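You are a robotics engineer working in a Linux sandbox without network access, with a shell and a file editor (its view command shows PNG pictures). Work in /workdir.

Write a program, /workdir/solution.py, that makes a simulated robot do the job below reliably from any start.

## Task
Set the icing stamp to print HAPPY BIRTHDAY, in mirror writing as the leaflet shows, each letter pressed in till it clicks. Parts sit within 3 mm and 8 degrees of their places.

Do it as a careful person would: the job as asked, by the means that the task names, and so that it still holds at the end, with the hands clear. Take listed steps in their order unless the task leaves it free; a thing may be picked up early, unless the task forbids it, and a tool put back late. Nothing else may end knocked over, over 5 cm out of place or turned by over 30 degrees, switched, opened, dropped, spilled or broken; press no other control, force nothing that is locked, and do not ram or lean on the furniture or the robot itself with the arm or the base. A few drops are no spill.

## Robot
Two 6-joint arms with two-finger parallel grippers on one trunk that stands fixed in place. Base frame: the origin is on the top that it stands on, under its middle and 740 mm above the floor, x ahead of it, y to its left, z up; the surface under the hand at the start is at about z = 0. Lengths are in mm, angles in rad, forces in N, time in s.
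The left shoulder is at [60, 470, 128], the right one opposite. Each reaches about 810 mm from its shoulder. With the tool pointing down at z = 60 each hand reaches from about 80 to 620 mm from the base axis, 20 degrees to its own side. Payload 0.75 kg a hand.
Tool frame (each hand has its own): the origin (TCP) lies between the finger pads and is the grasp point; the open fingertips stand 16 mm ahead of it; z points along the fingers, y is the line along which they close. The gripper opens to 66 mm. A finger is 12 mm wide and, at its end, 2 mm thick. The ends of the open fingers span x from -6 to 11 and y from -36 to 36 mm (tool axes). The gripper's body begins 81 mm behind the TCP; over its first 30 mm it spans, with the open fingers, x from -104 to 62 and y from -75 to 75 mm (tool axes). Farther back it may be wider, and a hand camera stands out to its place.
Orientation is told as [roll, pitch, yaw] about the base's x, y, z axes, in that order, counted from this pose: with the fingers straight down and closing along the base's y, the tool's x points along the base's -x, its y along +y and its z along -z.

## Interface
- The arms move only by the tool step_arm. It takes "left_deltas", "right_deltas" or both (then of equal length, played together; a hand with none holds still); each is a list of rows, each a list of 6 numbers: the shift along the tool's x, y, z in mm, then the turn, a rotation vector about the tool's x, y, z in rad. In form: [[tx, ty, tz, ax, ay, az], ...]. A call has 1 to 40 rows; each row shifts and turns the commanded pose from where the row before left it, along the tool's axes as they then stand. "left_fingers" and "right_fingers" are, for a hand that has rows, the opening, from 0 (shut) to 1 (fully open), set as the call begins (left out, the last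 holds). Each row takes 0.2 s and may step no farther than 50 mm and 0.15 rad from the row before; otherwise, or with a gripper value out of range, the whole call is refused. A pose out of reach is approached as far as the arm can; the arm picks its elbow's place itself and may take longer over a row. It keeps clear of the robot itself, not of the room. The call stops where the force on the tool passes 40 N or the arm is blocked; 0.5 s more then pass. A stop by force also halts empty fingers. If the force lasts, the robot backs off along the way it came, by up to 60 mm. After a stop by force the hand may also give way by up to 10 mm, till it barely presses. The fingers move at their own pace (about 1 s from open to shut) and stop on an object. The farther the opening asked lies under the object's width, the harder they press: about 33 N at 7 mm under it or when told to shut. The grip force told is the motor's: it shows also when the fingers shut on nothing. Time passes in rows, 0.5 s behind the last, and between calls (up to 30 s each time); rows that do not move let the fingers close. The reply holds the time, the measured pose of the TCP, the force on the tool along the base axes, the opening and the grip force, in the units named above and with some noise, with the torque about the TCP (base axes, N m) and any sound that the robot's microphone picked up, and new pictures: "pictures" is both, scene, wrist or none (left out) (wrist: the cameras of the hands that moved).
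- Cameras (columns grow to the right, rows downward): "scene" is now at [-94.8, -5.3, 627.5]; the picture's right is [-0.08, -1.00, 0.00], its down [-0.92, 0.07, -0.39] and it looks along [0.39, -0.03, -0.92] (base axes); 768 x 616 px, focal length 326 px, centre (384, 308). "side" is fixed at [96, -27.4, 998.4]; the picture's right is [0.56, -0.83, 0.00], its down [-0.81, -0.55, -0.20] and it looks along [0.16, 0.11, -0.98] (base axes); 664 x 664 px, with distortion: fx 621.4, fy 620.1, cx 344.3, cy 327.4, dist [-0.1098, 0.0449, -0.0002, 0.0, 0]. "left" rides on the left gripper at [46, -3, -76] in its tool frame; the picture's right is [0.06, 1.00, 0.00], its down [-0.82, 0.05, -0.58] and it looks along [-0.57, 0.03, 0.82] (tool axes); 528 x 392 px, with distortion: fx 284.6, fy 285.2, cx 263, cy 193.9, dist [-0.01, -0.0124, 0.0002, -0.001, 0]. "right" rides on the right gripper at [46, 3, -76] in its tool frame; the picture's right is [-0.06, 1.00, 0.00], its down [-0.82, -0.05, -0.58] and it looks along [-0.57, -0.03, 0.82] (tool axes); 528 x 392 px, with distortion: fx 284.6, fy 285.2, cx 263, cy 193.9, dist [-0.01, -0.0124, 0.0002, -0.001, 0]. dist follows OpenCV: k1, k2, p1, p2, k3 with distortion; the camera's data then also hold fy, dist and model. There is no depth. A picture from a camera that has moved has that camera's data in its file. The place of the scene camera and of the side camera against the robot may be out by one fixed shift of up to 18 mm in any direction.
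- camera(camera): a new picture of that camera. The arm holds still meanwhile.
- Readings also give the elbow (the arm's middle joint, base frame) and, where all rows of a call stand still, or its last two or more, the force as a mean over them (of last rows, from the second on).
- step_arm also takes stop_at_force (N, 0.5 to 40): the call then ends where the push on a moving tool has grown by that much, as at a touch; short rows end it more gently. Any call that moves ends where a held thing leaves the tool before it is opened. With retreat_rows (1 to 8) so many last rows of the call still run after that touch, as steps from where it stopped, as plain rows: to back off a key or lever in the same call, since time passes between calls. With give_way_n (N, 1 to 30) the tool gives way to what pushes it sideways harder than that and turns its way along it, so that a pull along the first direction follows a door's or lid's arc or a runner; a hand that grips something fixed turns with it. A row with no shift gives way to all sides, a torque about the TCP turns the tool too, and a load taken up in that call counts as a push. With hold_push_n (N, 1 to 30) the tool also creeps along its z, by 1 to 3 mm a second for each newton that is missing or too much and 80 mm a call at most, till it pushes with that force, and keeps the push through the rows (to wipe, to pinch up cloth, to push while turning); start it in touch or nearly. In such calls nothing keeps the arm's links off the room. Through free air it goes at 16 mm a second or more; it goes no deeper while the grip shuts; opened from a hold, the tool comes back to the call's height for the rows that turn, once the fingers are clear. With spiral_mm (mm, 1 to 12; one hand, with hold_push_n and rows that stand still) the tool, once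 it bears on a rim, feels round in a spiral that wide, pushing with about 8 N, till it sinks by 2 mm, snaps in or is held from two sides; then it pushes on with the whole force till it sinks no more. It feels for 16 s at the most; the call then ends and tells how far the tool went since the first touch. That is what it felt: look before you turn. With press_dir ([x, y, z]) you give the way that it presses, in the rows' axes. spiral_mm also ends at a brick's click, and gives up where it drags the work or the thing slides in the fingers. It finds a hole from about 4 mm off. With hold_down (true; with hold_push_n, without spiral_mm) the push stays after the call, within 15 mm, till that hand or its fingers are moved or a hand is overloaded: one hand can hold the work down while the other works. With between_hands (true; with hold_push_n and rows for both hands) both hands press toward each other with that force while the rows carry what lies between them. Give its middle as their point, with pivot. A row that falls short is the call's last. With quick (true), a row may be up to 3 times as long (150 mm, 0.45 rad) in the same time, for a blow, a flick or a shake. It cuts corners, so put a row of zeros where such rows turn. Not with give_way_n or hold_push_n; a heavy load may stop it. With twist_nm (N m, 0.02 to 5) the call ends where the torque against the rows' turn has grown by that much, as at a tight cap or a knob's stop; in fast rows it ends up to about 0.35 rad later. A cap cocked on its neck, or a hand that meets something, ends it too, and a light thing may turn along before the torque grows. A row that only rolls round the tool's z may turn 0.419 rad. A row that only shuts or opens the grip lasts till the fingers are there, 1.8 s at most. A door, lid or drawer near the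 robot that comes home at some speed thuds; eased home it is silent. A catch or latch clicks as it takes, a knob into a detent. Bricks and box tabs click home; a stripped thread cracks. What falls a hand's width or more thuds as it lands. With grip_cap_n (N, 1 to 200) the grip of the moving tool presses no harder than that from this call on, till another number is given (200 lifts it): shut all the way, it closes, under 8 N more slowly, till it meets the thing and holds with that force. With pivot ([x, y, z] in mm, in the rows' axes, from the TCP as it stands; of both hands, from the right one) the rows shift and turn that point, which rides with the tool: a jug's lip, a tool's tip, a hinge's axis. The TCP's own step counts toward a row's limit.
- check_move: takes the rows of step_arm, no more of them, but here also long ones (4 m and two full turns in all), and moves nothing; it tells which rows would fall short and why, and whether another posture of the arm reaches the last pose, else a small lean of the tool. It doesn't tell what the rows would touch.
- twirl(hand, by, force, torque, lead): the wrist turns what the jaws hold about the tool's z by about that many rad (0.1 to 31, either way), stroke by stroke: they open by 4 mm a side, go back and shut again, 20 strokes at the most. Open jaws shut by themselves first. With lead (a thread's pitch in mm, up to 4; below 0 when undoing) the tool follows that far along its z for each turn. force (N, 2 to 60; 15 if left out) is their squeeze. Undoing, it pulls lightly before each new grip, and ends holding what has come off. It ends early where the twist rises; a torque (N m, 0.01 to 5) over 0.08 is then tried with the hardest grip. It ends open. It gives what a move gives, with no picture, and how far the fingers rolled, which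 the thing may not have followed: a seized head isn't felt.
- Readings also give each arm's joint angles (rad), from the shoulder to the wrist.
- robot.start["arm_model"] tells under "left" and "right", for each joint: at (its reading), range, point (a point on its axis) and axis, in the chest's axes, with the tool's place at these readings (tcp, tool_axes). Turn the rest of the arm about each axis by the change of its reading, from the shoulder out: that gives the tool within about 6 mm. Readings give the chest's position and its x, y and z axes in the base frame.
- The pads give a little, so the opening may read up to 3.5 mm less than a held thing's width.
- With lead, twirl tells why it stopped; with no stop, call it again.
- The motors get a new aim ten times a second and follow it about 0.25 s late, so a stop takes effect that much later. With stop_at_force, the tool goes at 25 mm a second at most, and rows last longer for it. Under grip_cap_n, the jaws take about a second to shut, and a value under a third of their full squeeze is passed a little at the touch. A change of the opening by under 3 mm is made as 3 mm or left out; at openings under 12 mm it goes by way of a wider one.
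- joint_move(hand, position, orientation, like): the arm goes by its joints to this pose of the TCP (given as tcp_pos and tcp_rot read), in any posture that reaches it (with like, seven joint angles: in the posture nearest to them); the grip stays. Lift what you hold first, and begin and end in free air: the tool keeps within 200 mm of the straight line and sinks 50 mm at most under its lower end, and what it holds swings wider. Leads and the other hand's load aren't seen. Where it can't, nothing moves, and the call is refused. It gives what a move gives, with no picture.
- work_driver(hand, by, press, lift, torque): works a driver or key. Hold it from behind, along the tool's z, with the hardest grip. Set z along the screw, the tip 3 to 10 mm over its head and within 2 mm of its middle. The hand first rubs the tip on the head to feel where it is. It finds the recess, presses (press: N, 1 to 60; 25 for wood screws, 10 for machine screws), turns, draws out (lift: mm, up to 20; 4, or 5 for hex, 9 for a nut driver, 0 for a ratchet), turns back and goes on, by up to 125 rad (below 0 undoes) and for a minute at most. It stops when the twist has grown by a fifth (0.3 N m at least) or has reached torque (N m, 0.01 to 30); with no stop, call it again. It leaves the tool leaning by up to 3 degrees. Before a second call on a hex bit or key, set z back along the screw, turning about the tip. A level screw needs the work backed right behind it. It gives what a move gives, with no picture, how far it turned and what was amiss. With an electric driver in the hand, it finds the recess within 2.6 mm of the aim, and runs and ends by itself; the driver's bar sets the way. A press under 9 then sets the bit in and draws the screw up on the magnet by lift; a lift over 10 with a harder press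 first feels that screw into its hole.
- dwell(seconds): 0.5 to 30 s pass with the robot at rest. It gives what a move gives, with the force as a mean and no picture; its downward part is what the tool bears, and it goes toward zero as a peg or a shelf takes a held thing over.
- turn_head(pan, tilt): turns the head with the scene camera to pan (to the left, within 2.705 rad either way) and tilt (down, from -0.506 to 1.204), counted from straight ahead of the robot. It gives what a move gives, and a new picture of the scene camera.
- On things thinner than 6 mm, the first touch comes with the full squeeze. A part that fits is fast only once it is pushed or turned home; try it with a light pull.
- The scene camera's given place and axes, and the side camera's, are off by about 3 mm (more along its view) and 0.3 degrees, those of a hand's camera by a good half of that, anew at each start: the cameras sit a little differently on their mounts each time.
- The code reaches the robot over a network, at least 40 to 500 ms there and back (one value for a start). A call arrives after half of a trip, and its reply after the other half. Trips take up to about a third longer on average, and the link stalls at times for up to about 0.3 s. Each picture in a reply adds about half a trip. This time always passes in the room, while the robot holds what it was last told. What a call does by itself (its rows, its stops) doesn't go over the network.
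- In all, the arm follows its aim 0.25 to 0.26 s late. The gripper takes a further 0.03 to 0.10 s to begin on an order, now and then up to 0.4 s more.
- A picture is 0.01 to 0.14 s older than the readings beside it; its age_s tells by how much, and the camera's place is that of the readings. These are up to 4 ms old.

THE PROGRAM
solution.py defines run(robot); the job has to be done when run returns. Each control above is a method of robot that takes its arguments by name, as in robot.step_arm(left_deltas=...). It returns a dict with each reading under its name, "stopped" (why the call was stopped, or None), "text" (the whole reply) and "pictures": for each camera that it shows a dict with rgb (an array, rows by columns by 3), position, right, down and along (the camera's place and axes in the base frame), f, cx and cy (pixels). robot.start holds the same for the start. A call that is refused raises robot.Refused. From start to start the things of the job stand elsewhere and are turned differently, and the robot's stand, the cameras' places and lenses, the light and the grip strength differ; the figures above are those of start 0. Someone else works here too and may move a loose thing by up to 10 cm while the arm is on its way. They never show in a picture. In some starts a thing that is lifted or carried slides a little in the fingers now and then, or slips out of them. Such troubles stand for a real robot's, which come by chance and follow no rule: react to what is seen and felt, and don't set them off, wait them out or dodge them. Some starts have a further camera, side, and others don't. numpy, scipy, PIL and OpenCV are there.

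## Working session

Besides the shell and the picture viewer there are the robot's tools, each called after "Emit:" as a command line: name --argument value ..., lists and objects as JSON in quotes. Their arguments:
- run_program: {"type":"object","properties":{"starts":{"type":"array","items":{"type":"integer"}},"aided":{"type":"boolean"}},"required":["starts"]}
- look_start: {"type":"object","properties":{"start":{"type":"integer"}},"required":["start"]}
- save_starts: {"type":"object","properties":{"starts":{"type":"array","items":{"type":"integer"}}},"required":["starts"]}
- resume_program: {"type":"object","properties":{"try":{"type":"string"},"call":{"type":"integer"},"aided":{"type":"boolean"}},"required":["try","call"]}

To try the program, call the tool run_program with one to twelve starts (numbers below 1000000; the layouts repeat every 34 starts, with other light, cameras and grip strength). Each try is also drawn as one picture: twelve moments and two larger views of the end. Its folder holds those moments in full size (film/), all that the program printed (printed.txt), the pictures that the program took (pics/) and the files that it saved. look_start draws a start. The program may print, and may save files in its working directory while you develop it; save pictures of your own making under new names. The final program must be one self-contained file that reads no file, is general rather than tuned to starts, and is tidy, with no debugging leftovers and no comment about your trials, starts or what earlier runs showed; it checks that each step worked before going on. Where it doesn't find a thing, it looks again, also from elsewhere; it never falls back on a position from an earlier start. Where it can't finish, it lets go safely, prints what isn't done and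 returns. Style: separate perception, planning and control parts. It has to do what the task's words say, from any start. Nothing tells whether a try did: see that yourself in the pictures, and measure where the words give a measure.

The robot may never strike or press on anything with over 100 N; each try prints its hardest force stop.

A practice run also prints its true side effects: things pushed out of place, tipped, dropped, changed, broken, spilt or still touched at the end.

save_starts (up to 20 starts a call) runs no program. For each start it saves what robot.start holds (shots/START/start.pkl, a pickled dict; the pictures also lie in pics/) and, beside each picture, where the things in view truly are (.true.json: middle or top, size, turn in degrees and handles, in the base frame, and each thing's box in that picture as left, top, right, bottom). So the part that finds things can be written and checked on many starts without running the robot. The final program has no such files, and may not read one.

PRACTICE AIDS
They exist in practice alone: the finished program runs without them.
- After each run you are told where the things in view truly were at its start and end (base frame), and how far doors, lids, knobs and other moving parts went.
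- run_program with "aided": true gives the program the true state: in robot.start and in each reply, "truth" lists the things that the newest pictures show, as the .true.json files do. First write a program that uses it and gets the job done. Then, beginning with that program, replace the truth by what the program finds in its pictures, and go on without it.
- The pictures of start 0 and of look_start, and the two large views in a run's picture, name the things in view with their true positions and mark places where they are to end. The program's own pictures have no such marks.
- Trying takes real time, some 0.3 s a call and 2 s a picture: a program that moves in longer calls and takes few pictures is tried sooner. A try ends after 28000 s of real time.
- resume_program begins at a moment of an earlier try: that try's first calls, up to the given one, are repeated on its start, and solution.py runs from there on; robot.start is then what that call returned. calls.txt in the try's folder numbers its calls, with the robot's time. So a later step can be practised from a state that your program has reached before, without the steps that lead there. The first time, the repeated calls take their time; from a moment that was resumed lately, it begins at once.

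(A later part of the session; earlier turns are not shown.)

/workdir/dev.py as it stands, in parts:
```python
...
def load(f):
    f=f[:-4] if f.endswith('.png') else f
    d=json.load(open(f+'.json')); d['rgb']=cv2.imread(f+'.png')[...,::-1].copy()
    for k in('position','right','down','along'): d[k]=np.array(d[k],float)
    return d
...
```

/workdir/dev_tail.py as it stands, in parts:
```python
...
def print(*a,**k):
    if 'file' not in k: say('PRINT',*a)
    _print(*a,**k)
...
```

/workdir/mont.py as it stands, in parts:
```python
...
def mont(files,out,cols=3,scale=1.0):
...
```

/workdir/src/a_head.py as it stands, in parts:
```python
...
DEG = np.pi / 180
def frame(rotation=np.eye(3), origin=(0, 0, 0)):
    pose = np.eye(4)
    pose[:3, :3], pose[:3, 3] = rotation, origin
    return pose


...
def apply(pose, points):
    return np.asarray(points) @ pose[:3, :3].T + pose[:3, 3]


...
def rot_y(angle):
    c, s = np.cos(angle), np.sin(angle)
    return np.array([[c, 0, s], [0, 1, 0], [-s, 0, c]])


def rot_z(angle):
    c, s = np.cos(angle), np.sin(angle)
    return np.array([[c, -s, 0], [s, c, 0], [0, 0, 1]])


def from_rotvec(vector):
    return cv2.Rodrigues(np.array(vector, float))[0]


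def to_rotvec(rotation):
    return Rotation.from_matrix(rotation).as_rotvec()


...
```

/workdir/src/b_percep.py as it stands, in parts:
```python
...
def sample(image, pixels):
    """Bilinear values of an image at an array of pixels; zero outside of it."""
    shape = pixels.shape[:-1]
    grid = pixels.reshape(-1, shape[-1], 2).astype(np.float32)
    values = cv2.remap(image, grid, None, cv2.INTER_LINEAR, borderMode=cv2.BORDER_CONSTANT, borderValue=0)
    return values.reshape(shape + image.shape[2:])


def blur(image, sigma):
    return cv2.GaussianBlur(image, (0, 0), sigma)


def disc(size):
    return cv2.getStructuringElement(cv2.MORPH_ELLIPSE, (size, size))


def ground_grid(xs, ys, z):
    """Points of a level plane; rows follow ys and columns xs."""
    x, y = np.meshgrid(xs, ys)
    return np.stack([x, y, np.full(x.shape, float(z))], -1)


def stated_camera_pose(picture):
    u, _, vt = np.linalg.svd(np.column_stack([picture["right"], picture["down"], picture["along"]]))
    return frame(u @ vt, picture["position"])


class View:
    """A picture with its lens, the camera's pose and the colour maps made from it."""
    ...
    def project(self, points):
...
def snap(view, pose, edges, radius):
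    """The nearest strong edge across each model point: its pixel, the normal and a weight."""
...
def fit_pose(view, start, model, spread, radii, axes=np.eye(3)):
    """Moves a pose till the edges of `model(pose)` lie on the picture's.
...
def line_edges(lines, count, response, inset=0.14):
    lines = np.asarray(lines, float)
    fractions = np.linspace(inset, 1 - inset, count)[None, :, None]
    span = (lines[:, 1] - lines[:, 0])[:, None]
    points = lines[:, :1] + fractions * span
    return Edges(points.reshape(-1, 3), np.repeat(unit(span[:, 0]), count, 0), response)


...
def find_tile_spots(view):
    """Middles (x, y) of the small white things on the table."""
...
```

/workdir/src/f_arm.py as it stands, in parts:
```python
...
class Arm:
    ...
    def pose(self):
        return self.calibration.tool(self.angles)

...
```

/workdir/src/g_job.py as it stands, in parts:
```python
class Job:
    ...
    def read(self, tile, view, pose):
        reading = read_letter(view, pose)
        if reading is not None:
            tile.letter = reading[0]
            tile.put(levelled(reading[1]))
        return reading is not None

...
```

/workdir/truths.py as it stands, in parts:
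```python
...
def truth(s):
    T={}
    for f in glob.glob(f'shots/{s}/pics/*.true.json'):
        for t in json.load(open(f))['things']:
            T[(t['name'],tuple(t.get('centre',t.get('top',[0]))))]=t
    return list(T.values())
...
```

View /workdir/start0/pics/000_scene.png

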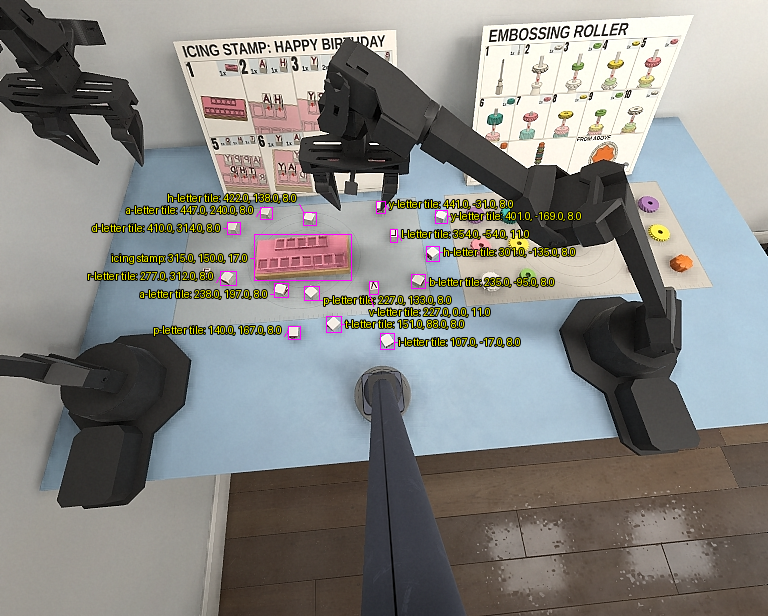

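```bash
cd /workdir && sed -n 60,100p runs/012_start15/trace.txt | cut -c1-220; echo ...; sed -n 305,372p runs/012_start15/trace.txt | cut -c1-260; sed -n 503,512p runs/012_start15/calls.txt | cut -c1-300
```

```text
[105]    take tile (48, 49) [ 0.4 -2.2  0.7  1.   1.2 -0. ]
[106]      settle (1.5,) 1 [ 0.  -0.   0.   0.6  0.6 -0.6]
[107]      settle (1.5,) 1 [-0.   0.2 -0.  -0.1 -0.1  0.5]
[111]      settle (2.0,) 1 [-0.2 -0.4 -0.   0.7 -0.7  0.3]
[112]      settle (2.0,) 1 [ 0.1 -0.1  0.  -0.9  0.2  0.2]
[115]    carry tile (47, 49) [ 0.5 -0.3 -0.2 -2.1 -0.6 -0.1]
[115]    read H
[115] SET 0 H [313.9 161.4]
[117]    take tile (48, 49) [ 0.4 -0.1  0.1  0.6  0.6  1.4]
[118]      settle (1.5,) 1 [ 0.1 -0.1 -0.2  1.   0.8  0.3]
[120]      settle (1.5,) 2 [ 0.6  0.3 -0.6  0.1  2.  -1.8]
[124]    sight_socket tile (43, 46) [ 1.   1.8 -0.2  1.3 -0.7  0.9]
[124]    read H
[124]    sight_stamp stamp (43, 49) [-0.1  0.2 -0.5 -0.3  0.4  0.1]
[124] PRINT Trying again: the stamp is not where it was.
[127]      settle (2.0,) 1 [-0.4 -0.3  0.2  0.7  0.1 -0.7]
[128]      settle (2.0,) 1 [-0.  -0.   0.1  0.2  0.1 -0.7]
[132]    overview stamp (229, 232) [ 0.3  0.   0.1 -0.3  0.6  0.2]
[132] spots 20 [[583.0, -140.0], [413.0, -50.0], [266.0, -38.0], [285.0, 2.0], [425.0, 28.0], [141.0, 34.0], [319.0, 50.0], [307.0, 94.0], [362.0, 111.0], [462.0, 125.0], [314.0, 162.0], [603.0, 323.0], [572.0, 328.0], [
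[134]    inspect rest (28, 28) [-1.1 -0.1 11.3]
[134]    evidence [92.2 -6.3  0.  -6.9]
[134]    read H
[134] SET 0 H [313.3 162. ]
[136]    take tile (49, 49) [-0.  -0.1 -0.2  0.3 -0.5  0.8]
[137]      settle (1.5,) 1 [ 0.2 -0.2  0.1  0.5 -0.1 -0. ]
[138]      settle (1.5,) 1 [ 0.2 -0.2 -0.2 -0.2  0.2 -0.6]
[142]    sight_socket tile (44, 46) [ 1.4  2.  -0.1  0.4 -0.2  0.7]
[142]    read H
[142]    sight_stamp stamp (62, 80) [ 0.1 -0.4  0.5  0.2 -0.8 -2. ]
[142]      stamp at [138.8 243.7  -2. ] -18.1
[142]      hold [-0.7 -2.4  0.1 -1.2  0.3 -0.6]
[144]      settle (1.5,) 2 [-0.3 -0.2 -0.1 -0.2  0.4  0.1]
[145]    sight_socket tile (40, 43) [ 0.3  0.2 -0.1 -0.   0.   0. ]
[145]    read H
[145]    sight_stamp stamp (52, 72) [ 0.3 -0.4 -0.1  0.7 -0.7 -1.1]
[145]      stamp at [138.5 243.9  -1.1] -18.2
[145]      hold [-0.9 -2.6  0.1 -1.3  0.4 -0.6]
[146]      settle (0.7,) 1 [ 0.1  0.3  0.2  0.7 -0.   0.3]
[147]    advance bottom [ 2.5 -0.9  8. ] [-0.3 -0.4  0.3] force [ 0.4 -0.6  3.5] w 19.1
[148]    advance bottom [ 1.4 -0.4  6.4] [-0.1 -0.1  0.3] force [2.2 0.1 4.5] w 19.1
[149]    advance bottom [ 1.2 -0.9  2.1] [-0.1 -0.1  0.2] force [1.6 1.7 9.3] w 19.1
...
[425]    advance bottom [-0.6  0.5  0.2] [ 0.5 -0.1 -0.2] force [-1.4 -2.4  4.9] w 19.1
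[426]    reply None ['heard: snap']
[426]    press bottom [10.9  8.9 -3.4] [ 2.1 -3.8 -3.5] force [-5.9 -2.  23.8] w 19.2
[427]    press bottom [ 1.8  1.5 -1.4] [ 0.5 -0.4  0.1] force [-1.1 -0.7 -0.3] w 19.1
[430]    sight_stamp stamp (137, 157) [ 0.3  0.3  0.4  0.2 -0.4  0. ]
[430]      stamp at [146.1 248.2   0. ] -17.6
[432]    inspect rest (22, 28) [-1.1  0.7  8.2]
[432]    evidence [-8.  -8.6 23.1 -9.2]
[432] move [424.2 453.5] None ('left', 15.0, 'U', array([460., 396.]))
[434]    take tile (47, 49) [ 1.3 -2.   0.   1.7  0.6 -0.9]
[435]      settle (1.5,) 1 [-0.2 -0.3 -0.1 -0.   0.3 -0.6]
[437]      settle (1.5,) 2 [-0.  -0.   0.3  0.2  0.1 -0.7]
[442]      settle (2.0,) 2 [-0.4 -0.4 -0.5 -0.1 -0.7 -1.1]
[443]      settle (2.0,) 1 [-0.   0.1  0.2 -0.   1.4 -1.3]
[446]    carry tile (43, 49) [ 0.4 -0.6  0.3  2.3  2.8 -1.2]
[446]    read A
[449]    inspect rest (25, 28) [-0.2  0.9  9.3]
[449]    evidence [-9.8  7.7 -7.7 -8.8]
[449] move [424.5  28.6] None ('left', 26.9, 's', array([370.,  90.]))
[451]    take tile (42, 49) [-0.3 -0.2 -0.2 -1.1  0.5  1.2]
[455]      settle (1.5,) 4 [ 0.3 -0.1  0.  -0.5  0.7  1.7]
[457]      settle (1.5,) 2 [ 0.  -0.2 -0.  -0.2  0.1  0.7]
[461]      settle (2.0,) 1 [-0.1  0.   0.1  0.5  1.1 -0.6]
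[462]      settle (2.0,) 1 [-0.   0.2  0.2  0.6  0.3  0.4]
[464] move [370.  90.] None ('left', 20.8, 'U', array([370.,  90.]))
[466]    take tile (46, 46) [-0.7  1.7  1.4  1.   0.8 -0.4]
[469]      settle (1.5,) 3 [ 0.2 -0.2 -0.2 -0.4 -0.3 -1.6]
[470]      settle (1.5,) 1 [ 0.1 -0.2 -0.4  0.7 -0.2  1.2]
[475]      settle (2.0,) 2 [ 0.1  0.1 -0.  -0.8  0.5 -1. ]
[476]      settle (2.0,) 1 [ 0.4 -0.   0.1 -1.   2.  -0.5]
[479]    carry tile (48, 49) [-0.4  0.1 -1.2 -3.8  2.1  0.3]
[479]    read Y
[482]    inspect rest None 
[484]    inspect rest None 
[484] PRINT Trying again: no tile is to be made out at [526. 357.].
[486]    overview stamp (283, 289) [ 0.1 -0.  -0.1 -0.3  0.3  0.3]
[486] spots 16 [[583.0, -140.0], [413.0, -50.0], [603.0, 323.0], [572.0, 328.0], [574.0, 350.0], [578.0, 258.0], [619.0, 352.0]] [(548.0, np.float64(-520.0), np.float64(-362.0)), (548.0, np.float64(-316.0), np.float64(-250.0)), (530.0, np.float64(-48.0), np.fl
[488]    inspect rest (62, 63) [-5.3  0.8 10.9]
[488]    evidence [ 68.5  -4.8   0.  -21.5]
[488]    read L
[491]    inspect rest (21, 28) [-7.7  1.8 10.2]
[491]    evidence [-51.5  -6.9   0.   -7.2]
[491] move [570.7 260.2] None ('left', 23.4, 's', array([514., 270.]))
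[493]    take tile None 
[493] PRINT Trying again: a tile is not where it was.
[495]    overview stamp (272, 279) [ 0.1  0.  -0.2 -0.3  0.3  0.4]
[495] spots 16 [[583.0, -140.0], [603.0, 323.0], [572.0, 328.0], [574.0, 350.0], [571.0, 260.0], [619.0, 352.0]] [(548.0, np.float64(-520.0), np.float64(-362.0)), (548.0, np.float64(-316.0), np.float64(-250.0)), (530.0, np.float64(-48.0), np.float64(202.0))]
[497]    inspect rest (23, 28) [-2.4 15.9  9.6]
[497]    evidence [-48.6  -7.6   0.   -5.9]
[497] move [568.2 276.1] None ('left', 8.9, 's', array([496., 270.]))
[499]    take tile None 
[499] PRINT Trying again: a tile is not where it was.
[501]    overview stamp (281, 289) [ 0.1  0.  -0.2 -0.2  0.4  0.4]
[501] spots 17 [[583.0, -140.0], [603.0, 323.0], [572.0, 328.0], [574.0, 350.0], [568.0, 276.0], [619.0, 352.0], [579.0, 258.0]] [(548.0, np.float64(-520.0), np.float64(-362.0)), (548.0, np.float64(-316.0), np.float64(-250.0)), (530.0, np.float64(-48.0), np.fl
[503]    inspect rest (36, 49) [ 7.6 -3.7  9.3]
[503]    evidence [-13.7  -2.8   0.   -9.2]
[506]    inspect tile None 
[508]    reply stopped in row 21 (left hand): the force on the tool passed its limit at 40 N (the readings are from after the stop); the commanded pose is now the measured one ['stops so far: 1, the hardest at 40 N']
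[508] PRINT Trying again: the left arm was stopped: stopped in row 21 (left hand): the force on the tool passed its limit at 40 N (the readings are from after the stop); the commanded pose is now the measured one.
[509]    reply None ['stops so far: 1, the hardest at 40 N']
[510]    reply None ['stops so far: 1, the hardest at 40 N']
[510]    overview stamp (272, 279) [ 0.1 -0.  -0.  -0.3  0.2  0.5]
[510] spots 17 [[583.0, -140.0], [603.0, 323.0], [572.0, 328.0], [574.0, 350.0], [576.0, 272.0], [619.0, 352.0], [579.0, 258.0]] [(548.0, np.float64(-520.0), np.float64(-362.0)), (548.0, np.float64(-316.0), np.float64(-250.0)), (530.0, np.float64(-48.0), np.fl
[511]    reply stopped in row 22 (left hand): the force on the tool passed its limit at 40 N (the readings are from after the stop); the commanded pose is now the measured one ['stops so far: 2, the hardest at 40 N']
[511] PRINT Trying again: the left arm was stopped: stopped in row 22 (left hand): the force on the tool passed its limit at 40 N (the readings are from after the stop); the commanded pose is now the measured one.
[512]    reply None ['stops so far: 2, the hardest at 40 N']
[513]    reply None ['stops so far: 2, the hardest at 40 N']
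[513]    overview stamp (271, 279) [ 0.1  0.  -0.1 -0.3  0.2  0.5]
503 1104.9 s step_arm
504 1114.0 s step_arm
505 1117.0 s step_arm
506 1117.9 s step_arm
507 1126.8 s step_arm
508 1131.6 s step_arm
509 1137.5 s step_arm
510 1138.6 s turn_head
511 1144.4 s step_arm
512 1149.5 s step_arm
```

View /workdir/runs/012_start15/film.png

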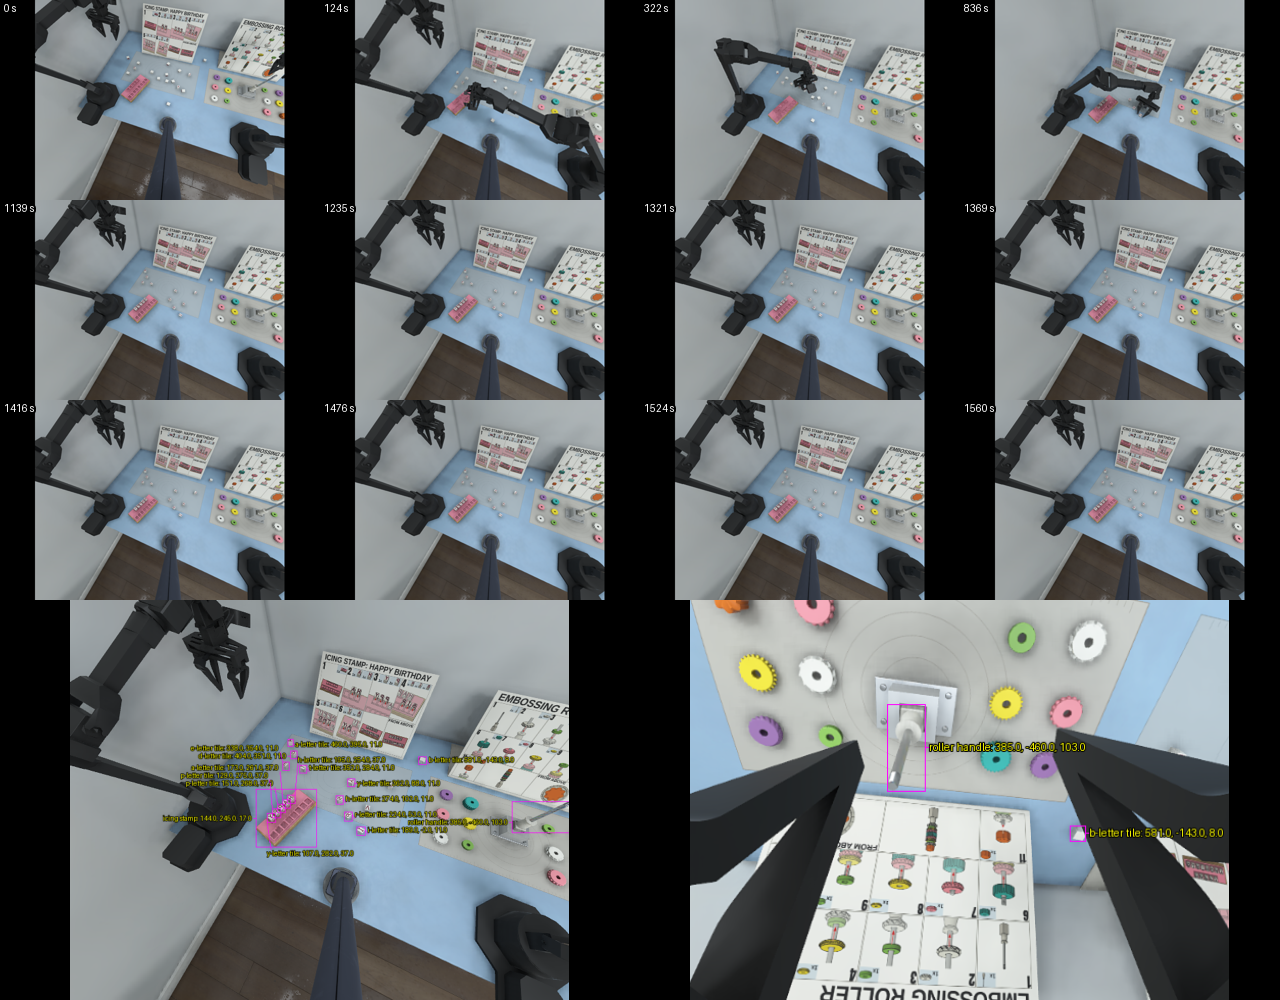

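```bash
cd /workdir && ls runs/012_start15/pics | grep scene.png | head; ls runs/012_start9/pics | grep scene.png | head -8; cat mont.py; cat truths.py; ls shots/15 shots/15/pics; cat t13.py | head -40
```

```text
000_scene.png
003_scene.png
057_scene.png
162_scene.png
537_scene.png
546_scene.png
552_scene.png
561_scene.png
564_scene.png
567_scene.png
000_scene.png
003_scene.png
058_scene.png
059_scene.png
105_scene.png
511_scene.png
521_scene.png
528_scene.png
import cv2,numpy as np,sys
def mont(files,out,cols=3,scale=1.0):
    ims=[cv2.imread(f) if isinstance(f,str) else f for f in files]
    h=max(i.shape[0] for i in ims); w=max(i.shape[1] for i in ims)
    rows=(len(ims)+cols-1)//cols
    M=np.zeros((rows*h,cols*w,3),np.uint8)
    for k,i in enumerate(ims):
        M[k//cols*h:k//cols*h+i.shape[0],k%cols*w:k%cols*w+i.shape[1]]=i
    if scale!=1: M=cv2.resize(M,None,fx=scale,fy=scale,interpolation=cv2.INTER_AREA if scale<1 else cv2.INTER_CUBIC)
    cv2.imwrite(out,M)
if __name__=='__main__':
    mont(sys.argv[4:],sys.argv[1],int(sys.argv[2]),float(sys.argv[3]))
import json,glob,pickle,sys
def truth(s):
    T={}
    for f in glob.glob(f'shots/{s}/pics/*.true.json'):
        for t in json.load(open(f))['things']:
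            T[(t['name'],tuple(t.get('centre',t.get('top',[0]))))]=t
    return list(T.values())
if __name__=='__main__':
  for s in range(20,34):
    st=pickle.load(open(f'shots/{s}/start.pkl','rb'))
    print('==',s,list(st['pictures']),st['left_tcp_pos'],st['right_tcp_pos'],st['head pan, tilt'],st['pictures']['scene']['position'],st['pictures']['scene']['f'],st['pictures']['left']['f'])
    o=[]
    for t in truth(s):
        n=t['name']
        if 'tile' in n: o.append(f"{n[0]}({t['centre'][0]:.0f},{t['centre'][1]:.0f},{t['centre'][2]:.0f};{t['yaw']:.0f},{t['tilt']})")
        else: print('   ',n,t.get('centre'),t.get('size'),t.get('yaw'))
    print('   ',' '.join(o))
shots/15:
pics
start.pkl

shots/15/pics:
000_left.json
000_left.png
000_left.true.json
000_right.json
000_right.png
000_right.true.json
000_scene.json
000_scene.png
000_scene.true.json
000_side.json
000_side.png
000_side.true.json
exec(open('lib.py').read())
ims=[]
for s in (0,1,4,10,13,17,22,31):
    st=pickle.load(open(f'shots/{s}/start.pkl','rb'))
    p=st['pictures']['scene'];v=View(p,stated_camera_pose(p))
    xs,ys=np.arange(100,-700,-2.5),np.arange(900,400,-2.5)
    g=ground_grid(xs,ys,-740).transpose(1,0,2)
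    im=sample(v.rgb,v.project(g))[...,::-1].astype(np.uint8).copy();cv2.putText(im,str(s),(5,20),0,.6,(0,0,255),2)
    for y in(600,650,700): im[::6,int((900-y)/2.5)]=(0,255,0)
    ims.append(im)
mont(ims,'v/a.png',8)
from truths import truth
for s in range(34):
    t=[t for t in truth(s) if t['name']=='icing stamp'][0];S=frame(rot_z(t['yaw']*DEG),[*t['centre'][:2],0])
    P=apply(S,np.c_[SOCKETS,np.zeros(13)]);r=np.hypot(P[:,0]-60,P[:,1]-470);print(s,int(r.min()),int(r.max()),int(P[:,0].max()),end=' | ')
```

```bash
cd /workdir && rm -f v/a.png && python mont.py v/a.png 2 1 runs/012_start15/pics/057_scene.png runs/012_start9/pics/105_scene.png && cat runs/012_start15/pics/057_scene.json
```

```text
{"position": [-90.5, 29.4, 635.8], "right": [0.3901, -0.9208, 0.0], "down": [-0.7986, -0.3384, -0.4977], "along": [0.4582, 0.1941, -0.8674], "f": 310.0, "cx": 384.0, "cy": 308.0, "age_s": 0.042}
```

View /workdir/v/a.png

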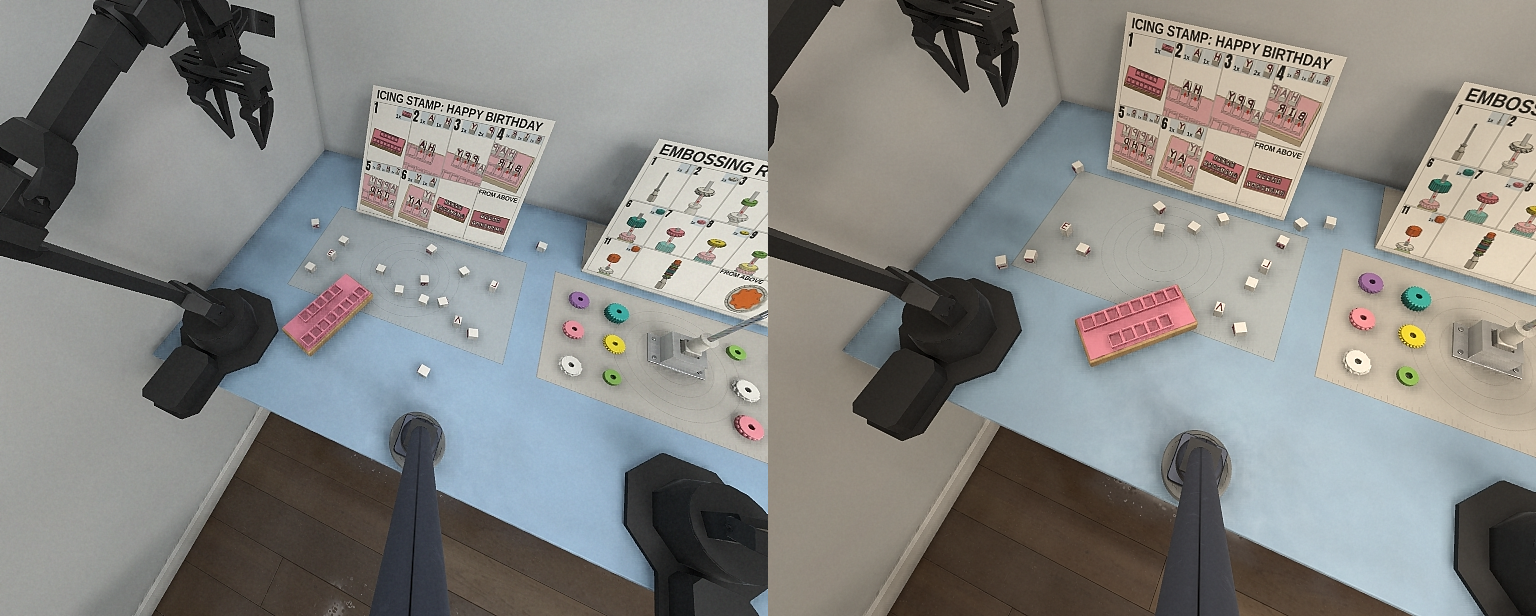

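```bash
cd /workdir && cat > l1.py <<'EOF'
exec(open('lib.py').read())
from truths import truth
DX=[50,0,50,0,50,100,100,100,0,100,0,50,100,100,50,100,50,50,100,100,50,100,0,50,50,50,100,100,50,50,50,50,50,100]
def true_view(p,s):
    v=View(p,stated_camera_pose(p))
    T=np.array([t['centre'] for t in truth(s) if 'tile' in t['name']],float)
    spots=np.array(find_tile_spots(v));px=v.project(np.c_[spots,np.full(len(spots),14.)])
    best=None
    for dx in range(-24,25,4):
        for dy in range(-24,25,4):
            d=np.linalg.norm(spots[None]+[dx,dy]-T[:,None,:2],axis=2).min(1);c=np.minimum(d,10).sum()
            if best is None or c<best[0]: best=(c,dx,dy)
    D=np.linalg.norm(spots[None]+best[1:]-T[:,None,:2],axis=2);ok=D.min(1)<10
    P=T[ok].copy();P[:,2]=np.where(P[:,2]>9,17,14);q=px[D.argmin(1)[ok]]
    p0=v.pose.copy()
    def r(u):
        v.pose=frame(from_rotvec(u[:3])@p0[:3,:3],p0[:3,3]+u[3:]);return np.r_[(v.project(P)-q).ravel()/0.6,u[:3]/(.3*DEG),u[3:]/12]
    u=least_squares(r,np.zeros(6),x_scale=[.01]*3+[5]*3,loss='soft_l1').x;res=r(u)
    return v,u,ok.sum(),res[:-6].std()
def outline(x,y,w,l,lean,z0=0):
    B=frame(rot_y(lean),(x,y,z0));return apply(B,[[0,w/2,0],[0,w/2,l],[0,-w/2,l],[0,-w/2,0],[0,w/2,0]])
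if __name__=='__main__':
  ims=[]
  for d,f in (('012_start15','057'),('012_start9','105'),('012_start0','003'),('012_start3','003'),('012_start19','003'),('012_start29','003'),('012_start4','003'),('012_start22','003'),('011_start10','003'),('011_start13','003')):
    s=int(d.split('start')[1]);p=json.load(open(f'runs/{d}/pics/{f}_scene.json'));p['rgb']=cv2.imread(f'runs/{d}/pics/{f}_scene.png')[...,::-1].copy()
    v,u,n,e=true_view(p,s);dy=50*(s in(3,9,19,22,33))
    a=np.array([443.+DX[s],151+dy,434,300,26*DEG])
    for rad in (12,8,5,3,2):
        o=outline(*a);E=line_edges(list(zip(o,o[1:])),25,step_to_bright,0.05);found,nm,tr=snap(v,frame(),E,rad)
        def r(a):
            o=outline(*a);return ((v.project(line_edges(list(zip(o,o[1:])),25,step_to_bright,0.05).points)-found)*nm).sum(1)*tr
        R=least_squares(r,a,x_scale=[1,1,1,1,.01],loss='cauchy');a=R.x
    print(d,u*[57,57,57,1,1,1],n,round(e,2),'board',a*[1,1,1,1,57.3]-[DX[s],dy,0,0,0],(tr>0).mean(),round(R.fun.std(),2))
    im=p['rgb'][...,::-1].copy();cv2.polylines(im,[np.rint(v.project(outline(*a))*16).astype(np.int32)],False,(0,255,0),1,cv2.LINE_AA,4);ims.append(im[:300,300:])
  mont(ims[:6],'v/a.png',3)
EOF
rm -f v/a.png; python l1.py; sed -n 192,215p src/b_percep.py
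```

```text
012_start15 [-0.05 -0.05 -0.12  2.03 -1.53  1.32] 13 0.49 board [422.24 161.98 422.05 301.59  28.49] 1.0 0.58
012_start9 [ -0.01  -0.01  -0.22 -10.25  -2.53   0.01] 13 0.5 board [445.74 151.85 422.41 301.6   29.97] 1.0 0.14
            pull = np.stack([((view.project(world + 0.01 * axis) - pixels) * normals).sum(1) * 100
                             for axis in (X, Y, Z)], 1)
            jacobian = np.c_[np.cross(world - pose[:3, 3], pull), pull]
            weight = trust / (1 + (miss / (0.3 * radius)) ** 2) / 0.4 ** 2
            information = jacobian.T @ (jacobian * weight[:, None]) + prior
            step = np.linalg.solve(information, jacobian.T @ (weight * miss) - prior @ difference(pose, start))
            pose = frame(from_rotvec(step[:3]) @ pose[:3, :3], pose[:3, 3] + step[3:])
    hit = (trust > 0) & (abs(miss) < 0.9)
    return Fit(pose, int(hit.sum()), int((hit | view.shows(world)).sum()), np.linalg.inv(information))


def line_edges(lines, count, response, inset=0.14):
    lines = np.asarray(lines, float)
    fractions = np.linspace(inset, 1 - inset, count)[None, :, None]
    span = (lines[:, 1] - lines[:, 0])[:, None]
    points = lines[:, :1] + fractions * span
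    return Edges(points.reshape(-1, 3), np.repeat(unit(span[:, 0]), count, 0), response)


def best_shift(view, pose, groups, reach):
    """The shift in the picture, up to `reach` pixels, at which the edges respond most, and that response."""
    offsets = np.arange(-reach, reach + 1.0)
    shifts = np.stack(np.meshgrid(offsets, offsets), -1).reshape(-1, 2)
    total, count = np.zeros(len(shifts)), 0Traceback (most recent call last):
  File "/workdir/l1.py", line 25, in <module>
    s=int(d.split('start')[1]);p=json.load(open(f'runs/{d}/pics/{f}_scene.json'));p['rgb']=cv2.imread(f'runs/{d}/pics/{f}_scene.png')[...,::-1].copy()
                                           ~~~~^^^^^^^^^^^^^^^^^^^^^^^^^^^^^^^^^
FileNotFoundError: [Errno 2] No such file or directory: 'runs/012_start0/pics/003_scene.json'
```

View /workdir/v/a.png

```text
The path /workdir/v/a.png does not exist. Please provide a valid path.
```

```bash
cd /workdir && cat >> lib.py <<'EOF'
def scene_pics(d):
    out=[]
    for f in sorted(glob.glob(f'runs/{d}/pics/*_scene.json'),key=lambda f:int(f.split('/')[-1].split('_')[0]))[1:]:
        p=json.load(open(f));p['rgb']=cv2.imread(f[:-4]+'png')[...,::-1].copy();out.append(p)
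    return out
EOF
python - <<'EOF'
s=open('/workdir/l1.py').read()
s=s.replace("p=json.load(open(f'runs/{d}/pics/{f}_scene.json'));p['rgb']=cv2.imread(f'runs/{d}/pics/{f}_scene.png')[...,::-1].copy()","p=scene_pics(d)[0]").replace("434,300,26*DEG","422,301.6,30*DEG").replace("443.+DX","445.+DX").replace("(12,8,5,3,2)","(14,10,8,5,3,2)")
open('/workdir/l1.py','w').write(s)
EOF
rm -f v/a.png; python l1.py
```

```text
012_start15 [-0.05 -0.05 -0.12  1.98 -1.64  1.38] 13 0.46 board [422.21 161.91 422.11 301.58  28.5 ] 1.0 0.56
012_start9 [  0.    -0.02  -0.2  -10.47  -2.75   0.02] 13 0.52 board [445.73 151.93 422.49 301.66  29.97] 1.0 0.13
012_start0 [ 0.14 -0.11 -0.18  5.19  8.39 -1.45] 15 0.61 board [445.5  130.48 422.38 301.68  29.93] 1.0 0.14
012_start3 [ 0.07 -0.09  0.06  6.05  9.8   2.71] 13 0.48 board [448.29 167.07 422.63 300.52  28.31] 0.98 0.7
012_start19 [ 0.21 -0.11  0.02 -5.85  2.17  5.08] 15 0.76 board [448.62 167.14 422.24 301.61  30.56] 1.0 0.2
012_start29 [  0.18   0.03  -0.23 -11.2   -1.87  -2.02] 15 0.74 board [444.84 150.9  422.54 301.19  30.07] 1.0 0.13
012_start4 [-0.1   0.04  0.13 -4.33 -5.26 -2.76] 15 0.68 board [445.46 151.23 422.32 301.56  29.75] 1.0 0.14
012_start22 [ 0.05 -0.06 -0.03 11.5   0.54 -7.25] 13 0.57 board [445.52 151.88 422.62 301.54  29.86] 1.0 0.16
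011_start10 [ -0.06   0.    -0.22  -1.11 -14.18  -3.6 ] 13 0.66 board [443.21 151.41 420.9  300.06  30.39] 1.0 0.17
011_start13 [-0.01  0.02 -0.18  6.37  9.14 -4.67] 13 0.44 board [447.15 157.24 423.51 302.33  30.85] 1.0 0.34
```

View /workdir/v/a.png

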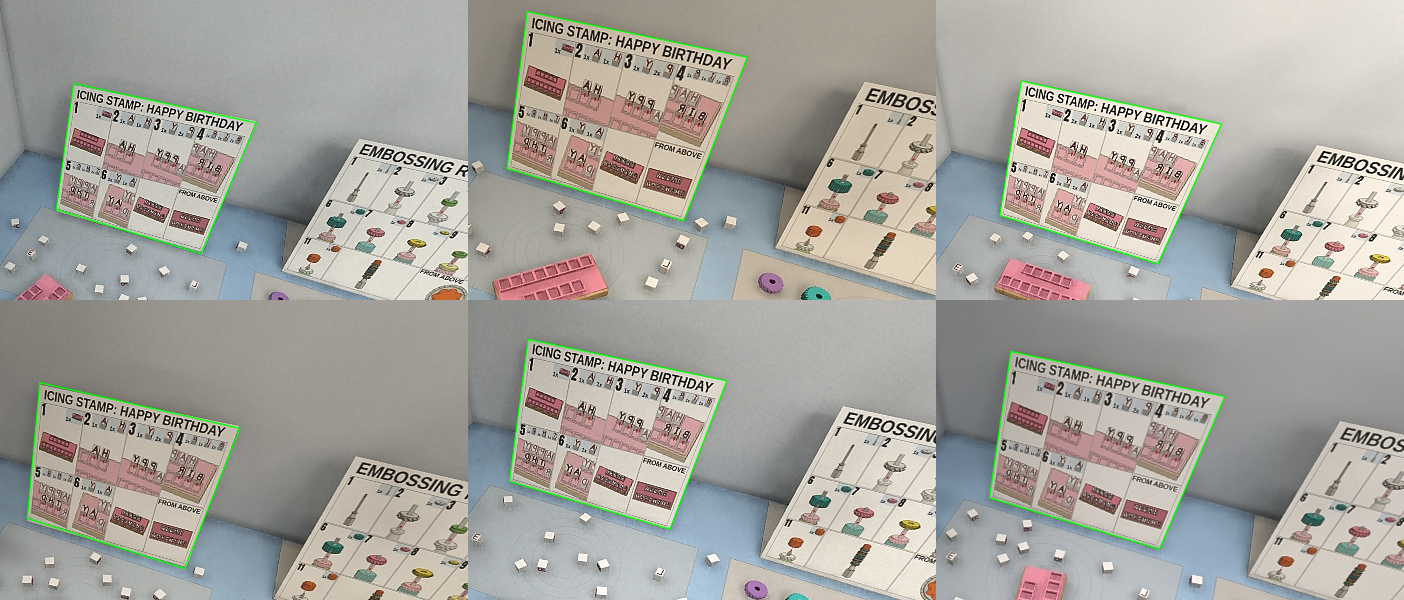

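```bash
cd /workdir && cat > l2.py <<'EOF'
from l1 import *
BOARD_HALF_WIDTH,BOARD_LENGTH,BOARD_LEAN=211.2,301.6,30*DEG
def board_edges(margin=0.0,count=20):
    w,low,high=BOARD_HALF_WIDTH+margin,-margin,BOARD_LENGTH+margin
    outline=np.array([[0,w,low],[0,w,high],[0,-w,high],[0,-w,low],[0,w,low]])@rot_y(BOARD_LEAN).T
    return line_edges(list(zip(outline,outline[1:])),count,step_to_bright,0.05)
def find_board(view,ys):
    red=np.log(blur(cv2.morphologyEx(view.rgb[...,0],cv2.MORPH_CLOSE,disc(5)),1.2)+10)
    places=ground_grid(np.arange(380.0,620,6),np.arange(*ys,6.0),0).reshape(-1,1,3)
    best=(-np.inf,None)
    for yaw in np.arange(-9,9.1,3)*DEG:
        inner,outer=(sample(red,view.project(places+board_edges(margin,12).points@rot_z(yaw).T)) for margin in(-8,8))
        scores=(np.clip((inner-outer)/0.15,-1,1)*(np.minimum(inner,outer)>np.log(0.3*view.white))).mean(1)
        if scores.max()>best[0]: best=(scores.max(),frame(rot_z(yaw),places[scores.argmax(),0]))
    fit=fit_pose(view,best[1],lambda _:[board_edges()],[0.3*DEG,0.3*DEG,3*DEG,12,12,12],(7,5,3,2,1.5))
    return best[0],best[1],fit
if __name__=='__main__':
  ims=[]
  pics=[(int(d.split('start')[1]),scene_pics(d)[0]) for d in ('012_start15','012_start9','012_start0','012_start3','012_start19','012_start29','012_start4','012_start22','011_start10','011_start13')]
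  pics+=[(s,pickle.load(open(f'shots/{s}/start.pkl','rb'))['pictures']['scene']) for s in range(34)]
  for s,p in pics:
    v,u,n,e=true_view(p,s);v=View(p,stated_camera_pose(p));im=p['rgb'][...,::-1].copy();out=[]
    for ys in((40,300),(-600,-340)):
        t0=time.time();sc,g,f=find_board(v,ys)
        out+=[round(sc,2),f.matched,f.expected,(f.pose[:3,3]+u[3:]).round(),(to_rotvec(f.pose[:3,:3])/DEG).round(1),'|']
        for q in v.project(apply(f.pose,board_edges().points)): cv2.circle(im,tuple(map(int,q.round())),2,(0,255,0),-1)
    print(s,*out);ims.append(im[:400])
  mont(ims[:4]+ims[10:22],'v/a.png',4,.5)
EOF
rm -f v/a.png; python l2.py
```

```text
15 1.0 80 80 [521. 161.   0.] [-0.1  0.   1.6] | 0.6 48 49 [ 544. -459.    1.] [-0.1  0.1 -0. ] |
9 1.0 80 80 [545. 204.  -0.] [-0.1  0.   0.2] | 0.5 39 39 [ 547. -409.   -0.] [ 0.  -0.   0.3] |
0 1.0 80 80 [494. 130.  -1.] [-0.1  0.1  0.4] | 0.54 43 43 [ 495. -461.   -0.] [-0.  -0.   0.1] |
3 1.0 80 80 [448. 212.  -2.] [-0.   0.1  2.1] | 0.58 47 47 [ 443. -413.   -2.] [-0.   0.  -0.1] |
19 1.0 80 80 [548. 215.  -2.] [-0.1  0.  -0.3] | 0.54 44 44 [ 544. -414.   -1.] [-0.1  0.1 -0.1] |
29 1.0 80 80 [495. 151.  -1.] [ 0.  -0.1  0.4] | 0.5 38 40 [ 518. -471.  -21.] [ 0.  -0.1  0.4] |
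4 1.0 80 80 [496. 151.   1.] [ 0.   0.  -0.1] | 0.58 45 47 [ 513. -471.  -20.] [-0.  -0.  -0.3] |
22 1.0 80 80 [444. 202.  -0.] [-0.  -0.1 -0. ] | 0.54 43 43 [ 463. -419.  -22.] [ 0.1 -0.  -0. ] |
10 1.0 80 80 [445. 155.  -3.] [0.2 0.1 0.2] | 0.46 36 36 [ 448. -458.   -5.] [-0. -0. -0.] |
13 1.0 80 80 [546. 161.   1.] [ 0.1 -0.  -0.5] | 0.46 35 36 [ 567. -469.  -21.] [ 0.  -0.1 -0.1] |
0 0.67 60 62 [494. 130.   0.] [0.1 0.1 0.6] | 0.61 56 56 [ 495. -460.    1.] [-0.   0.   0.2] |
1 0.75 65 69 [445. 153.  -3.] [ 0.2 -0.1  0.6] | 0.75 62 63 [ 444. -459.    1.] [-0.   0.1  0.1] |
2 0.67 51 51 [494. 150.  -2.] [-0.   0.1 -0.3] | 0.49 41 41 [ 492. -462.   -3.] [ 0.1 -0.  -0.2] |
3 1.0 80 80 [448. 212.  -3.] [0.  0.1 2.2] | 0.42 33 33 [ 436. -410.    7.] [-0.1  0.  -0.3] |
4 0.66 56 56 [497. 150.   2.] [ 0.  -0.  -0.1] | 0.69 54 55 [ 493. -462.    4.] [-0.  -0.1 -0.1] |
5 0.98 80 80 [545. 146.   2.] [-0.1  0.   2.1] | 0.23 18 18 [ 549. -467.    0.] [-0.   0.  -0.1] |
6 0.62 46 58 [534. 103.   2.] [0.  0.1 3.6] | 0.38 27 28 [ 548. -464.    3.] [-0.   0.   0.1] |
7 0.67 58 58 [524. 124.  -3.] [ 0.1  0.1 -2.6] | 0.53 40 41 [ 548. -457.   -4.] [-0.1 -0.   0.2] |
8 1.0 80 80 [423. 159.  -2.] [-0.2  0.2 -2.8] | 0.77 60 62 [ 443. -464.    0.] [-0.1  0.  -0.1] |
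9 1.0 80 80 [545. 203.  -0.] [0.  0.  0.3] | 0.56 45 45 [ 547. -410.   -0.] [-0.  -0.   0.1] |
10 1.0 80 80 [446. 155.  -3.] [0.2 0.1 0.1] | 0.72 56 57 [ 449. -458.   -6.] [0.3 0.  0.3] |
11 0.62 54 56 [494. 153.   0.] [ 0.2 -0.  -0.2] | 0.34 25 25 [ 494. -460.   -3.] [ 0.1 -0.  -0.3] |
12 0.92 75 75 [539. 144.   1.] [-0.1  0.1 -0.2] | 0.65 50 51 [ 547. -461.    2.] [-0.1  0.   0. ] |
13 0.98 80 80 [547. 162.   2.] [ 0.  -0.  -0.6] | 0.5 40 40 [ 547. -458.    1.] [ 0.  -0.1 -0.2] |
14 0.7 63 66 [493. 148.  -2.] [-0.   0.1  0.2] | 0.44 33 33 [ 493. -464.   -0.] [0.  0.1 0.2] |
15 1.0 80 80 [521. 161.   0.] [-0.1  0.1  1.6] | 0.67 54 55 [ 545. -459.    1.] [ 0.   0.  -0.1] |
16 1.0 80 80 [503. 133.  -1.] [-0.1  0.1 -0.3] | 0.77 62 62 [ 497. -461.    0.] [-0.1 -0.  -0. ] |
17 0.96 79 79 [498. 141.  -1.] [-0.   0.1  0.3] | 0.12 6 15 [ 431. -440.   -4.] [ 0.1 -0.   4.8] |
18 1.0 80 80 [551. 140.  -1.] [-0.3  0.  -0.8] | 0.54 43 43 [ 548. -461.    3.] [-0.1  0.1  0.3] |
19 0.53 42 43 [549. 214.  -4.] [-0.1  0.  -0.3] | 0.81 65 67 [ 544. -415.   -2.] [-0.1  0.1 -0. ] |
20 1.0 80 80 [500. 130.  -0.] [ 0.1 -0.   1.4] | 0.52 41 41 [ 500. -459.    0.] [-0.   0.   0.4] |
21 1.0 80 80 [534. 162.   1.] [0.1 0.1 0.6] | 0.63 50 51 [ 547. -460.    0.] [ 0.  -0.  -0.2] |
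22 0.98 79 79 [444. 202.   0.] [ 0.1 -0.   0.1] | 0.29 23 23 [ 449. -413.   -6.] [ 0.1 -0.   0.1] |
23 1.0 80 80 [500. 134.  -1.] [-0.3  0.1 -0.2] | 0.52 40 40 [ 490. -463.    2.] [-0.1  0.1  0.1] |
24 1.0 80 80 [494. 152.  -1.] [ 0.1 -0.  -0. ] | 0.4 31 31 [ 489. -458.    4.] [ 0.  -0.  -0.2] |
25 1.0 80 80 [495. 148.   1.] [-0.   0.1 -0.2] | 0.77 62 63 [ 493. -465.    1.] [-0.   0.  -0.2] |
26 0.77 59 59 [544. 155.   0.] [-0.1 -0.1  0.2] | 0.38 32 32 [ 548. -458.    0.] [ 0.1 -0.1  0.7] |
27 0.65 55 69 [545.  96.   1.] [-0.1  0.  -0.6] | 0.51 35 39 [ 546. -458.   -1.] [ 0.1 -0.   0. ] |
28 1.0 80 80 [498. 147.   1.] [ 0.1  0.  -0.9] | 0.74 46 59 [ 508. -470.  -17.] [-1.2 -0.  -1.8] |
29 0.7 63 63 [497. 149.  -0.] [-0.  -0.1  0.4] | 0.3 22 23 [ 501. -464.    0.] [ 0.1 -0.   0.5] |
30 0.64 60 61 [475. 146.  -1.] [0.  0.2 1.1] | 0.41 35 35 [ 494. -463.   -2.] [ 0.1 -0.   0.3] |
31 1.0 80 80 [485. 199.   1.] [-0.   0.1  0.4] | 0.42 32 32 [ 495. -464.   -0.] [ 0.  -0.  -0.1] |
32 0.74 60 64 [501. 160.   2.] [ 0.1 -0.  -1.3] | 0.46 36 36 [ 497. -464.   -0.] [ 0.4 -0.1  0.3] |
33 0.68 61 61 [549. 210.  -1.] [-0.1  0.1 -1.4] | 0.59 47 48 [ 545. -411.   -0.] [0.1 0.  0.3] |
```

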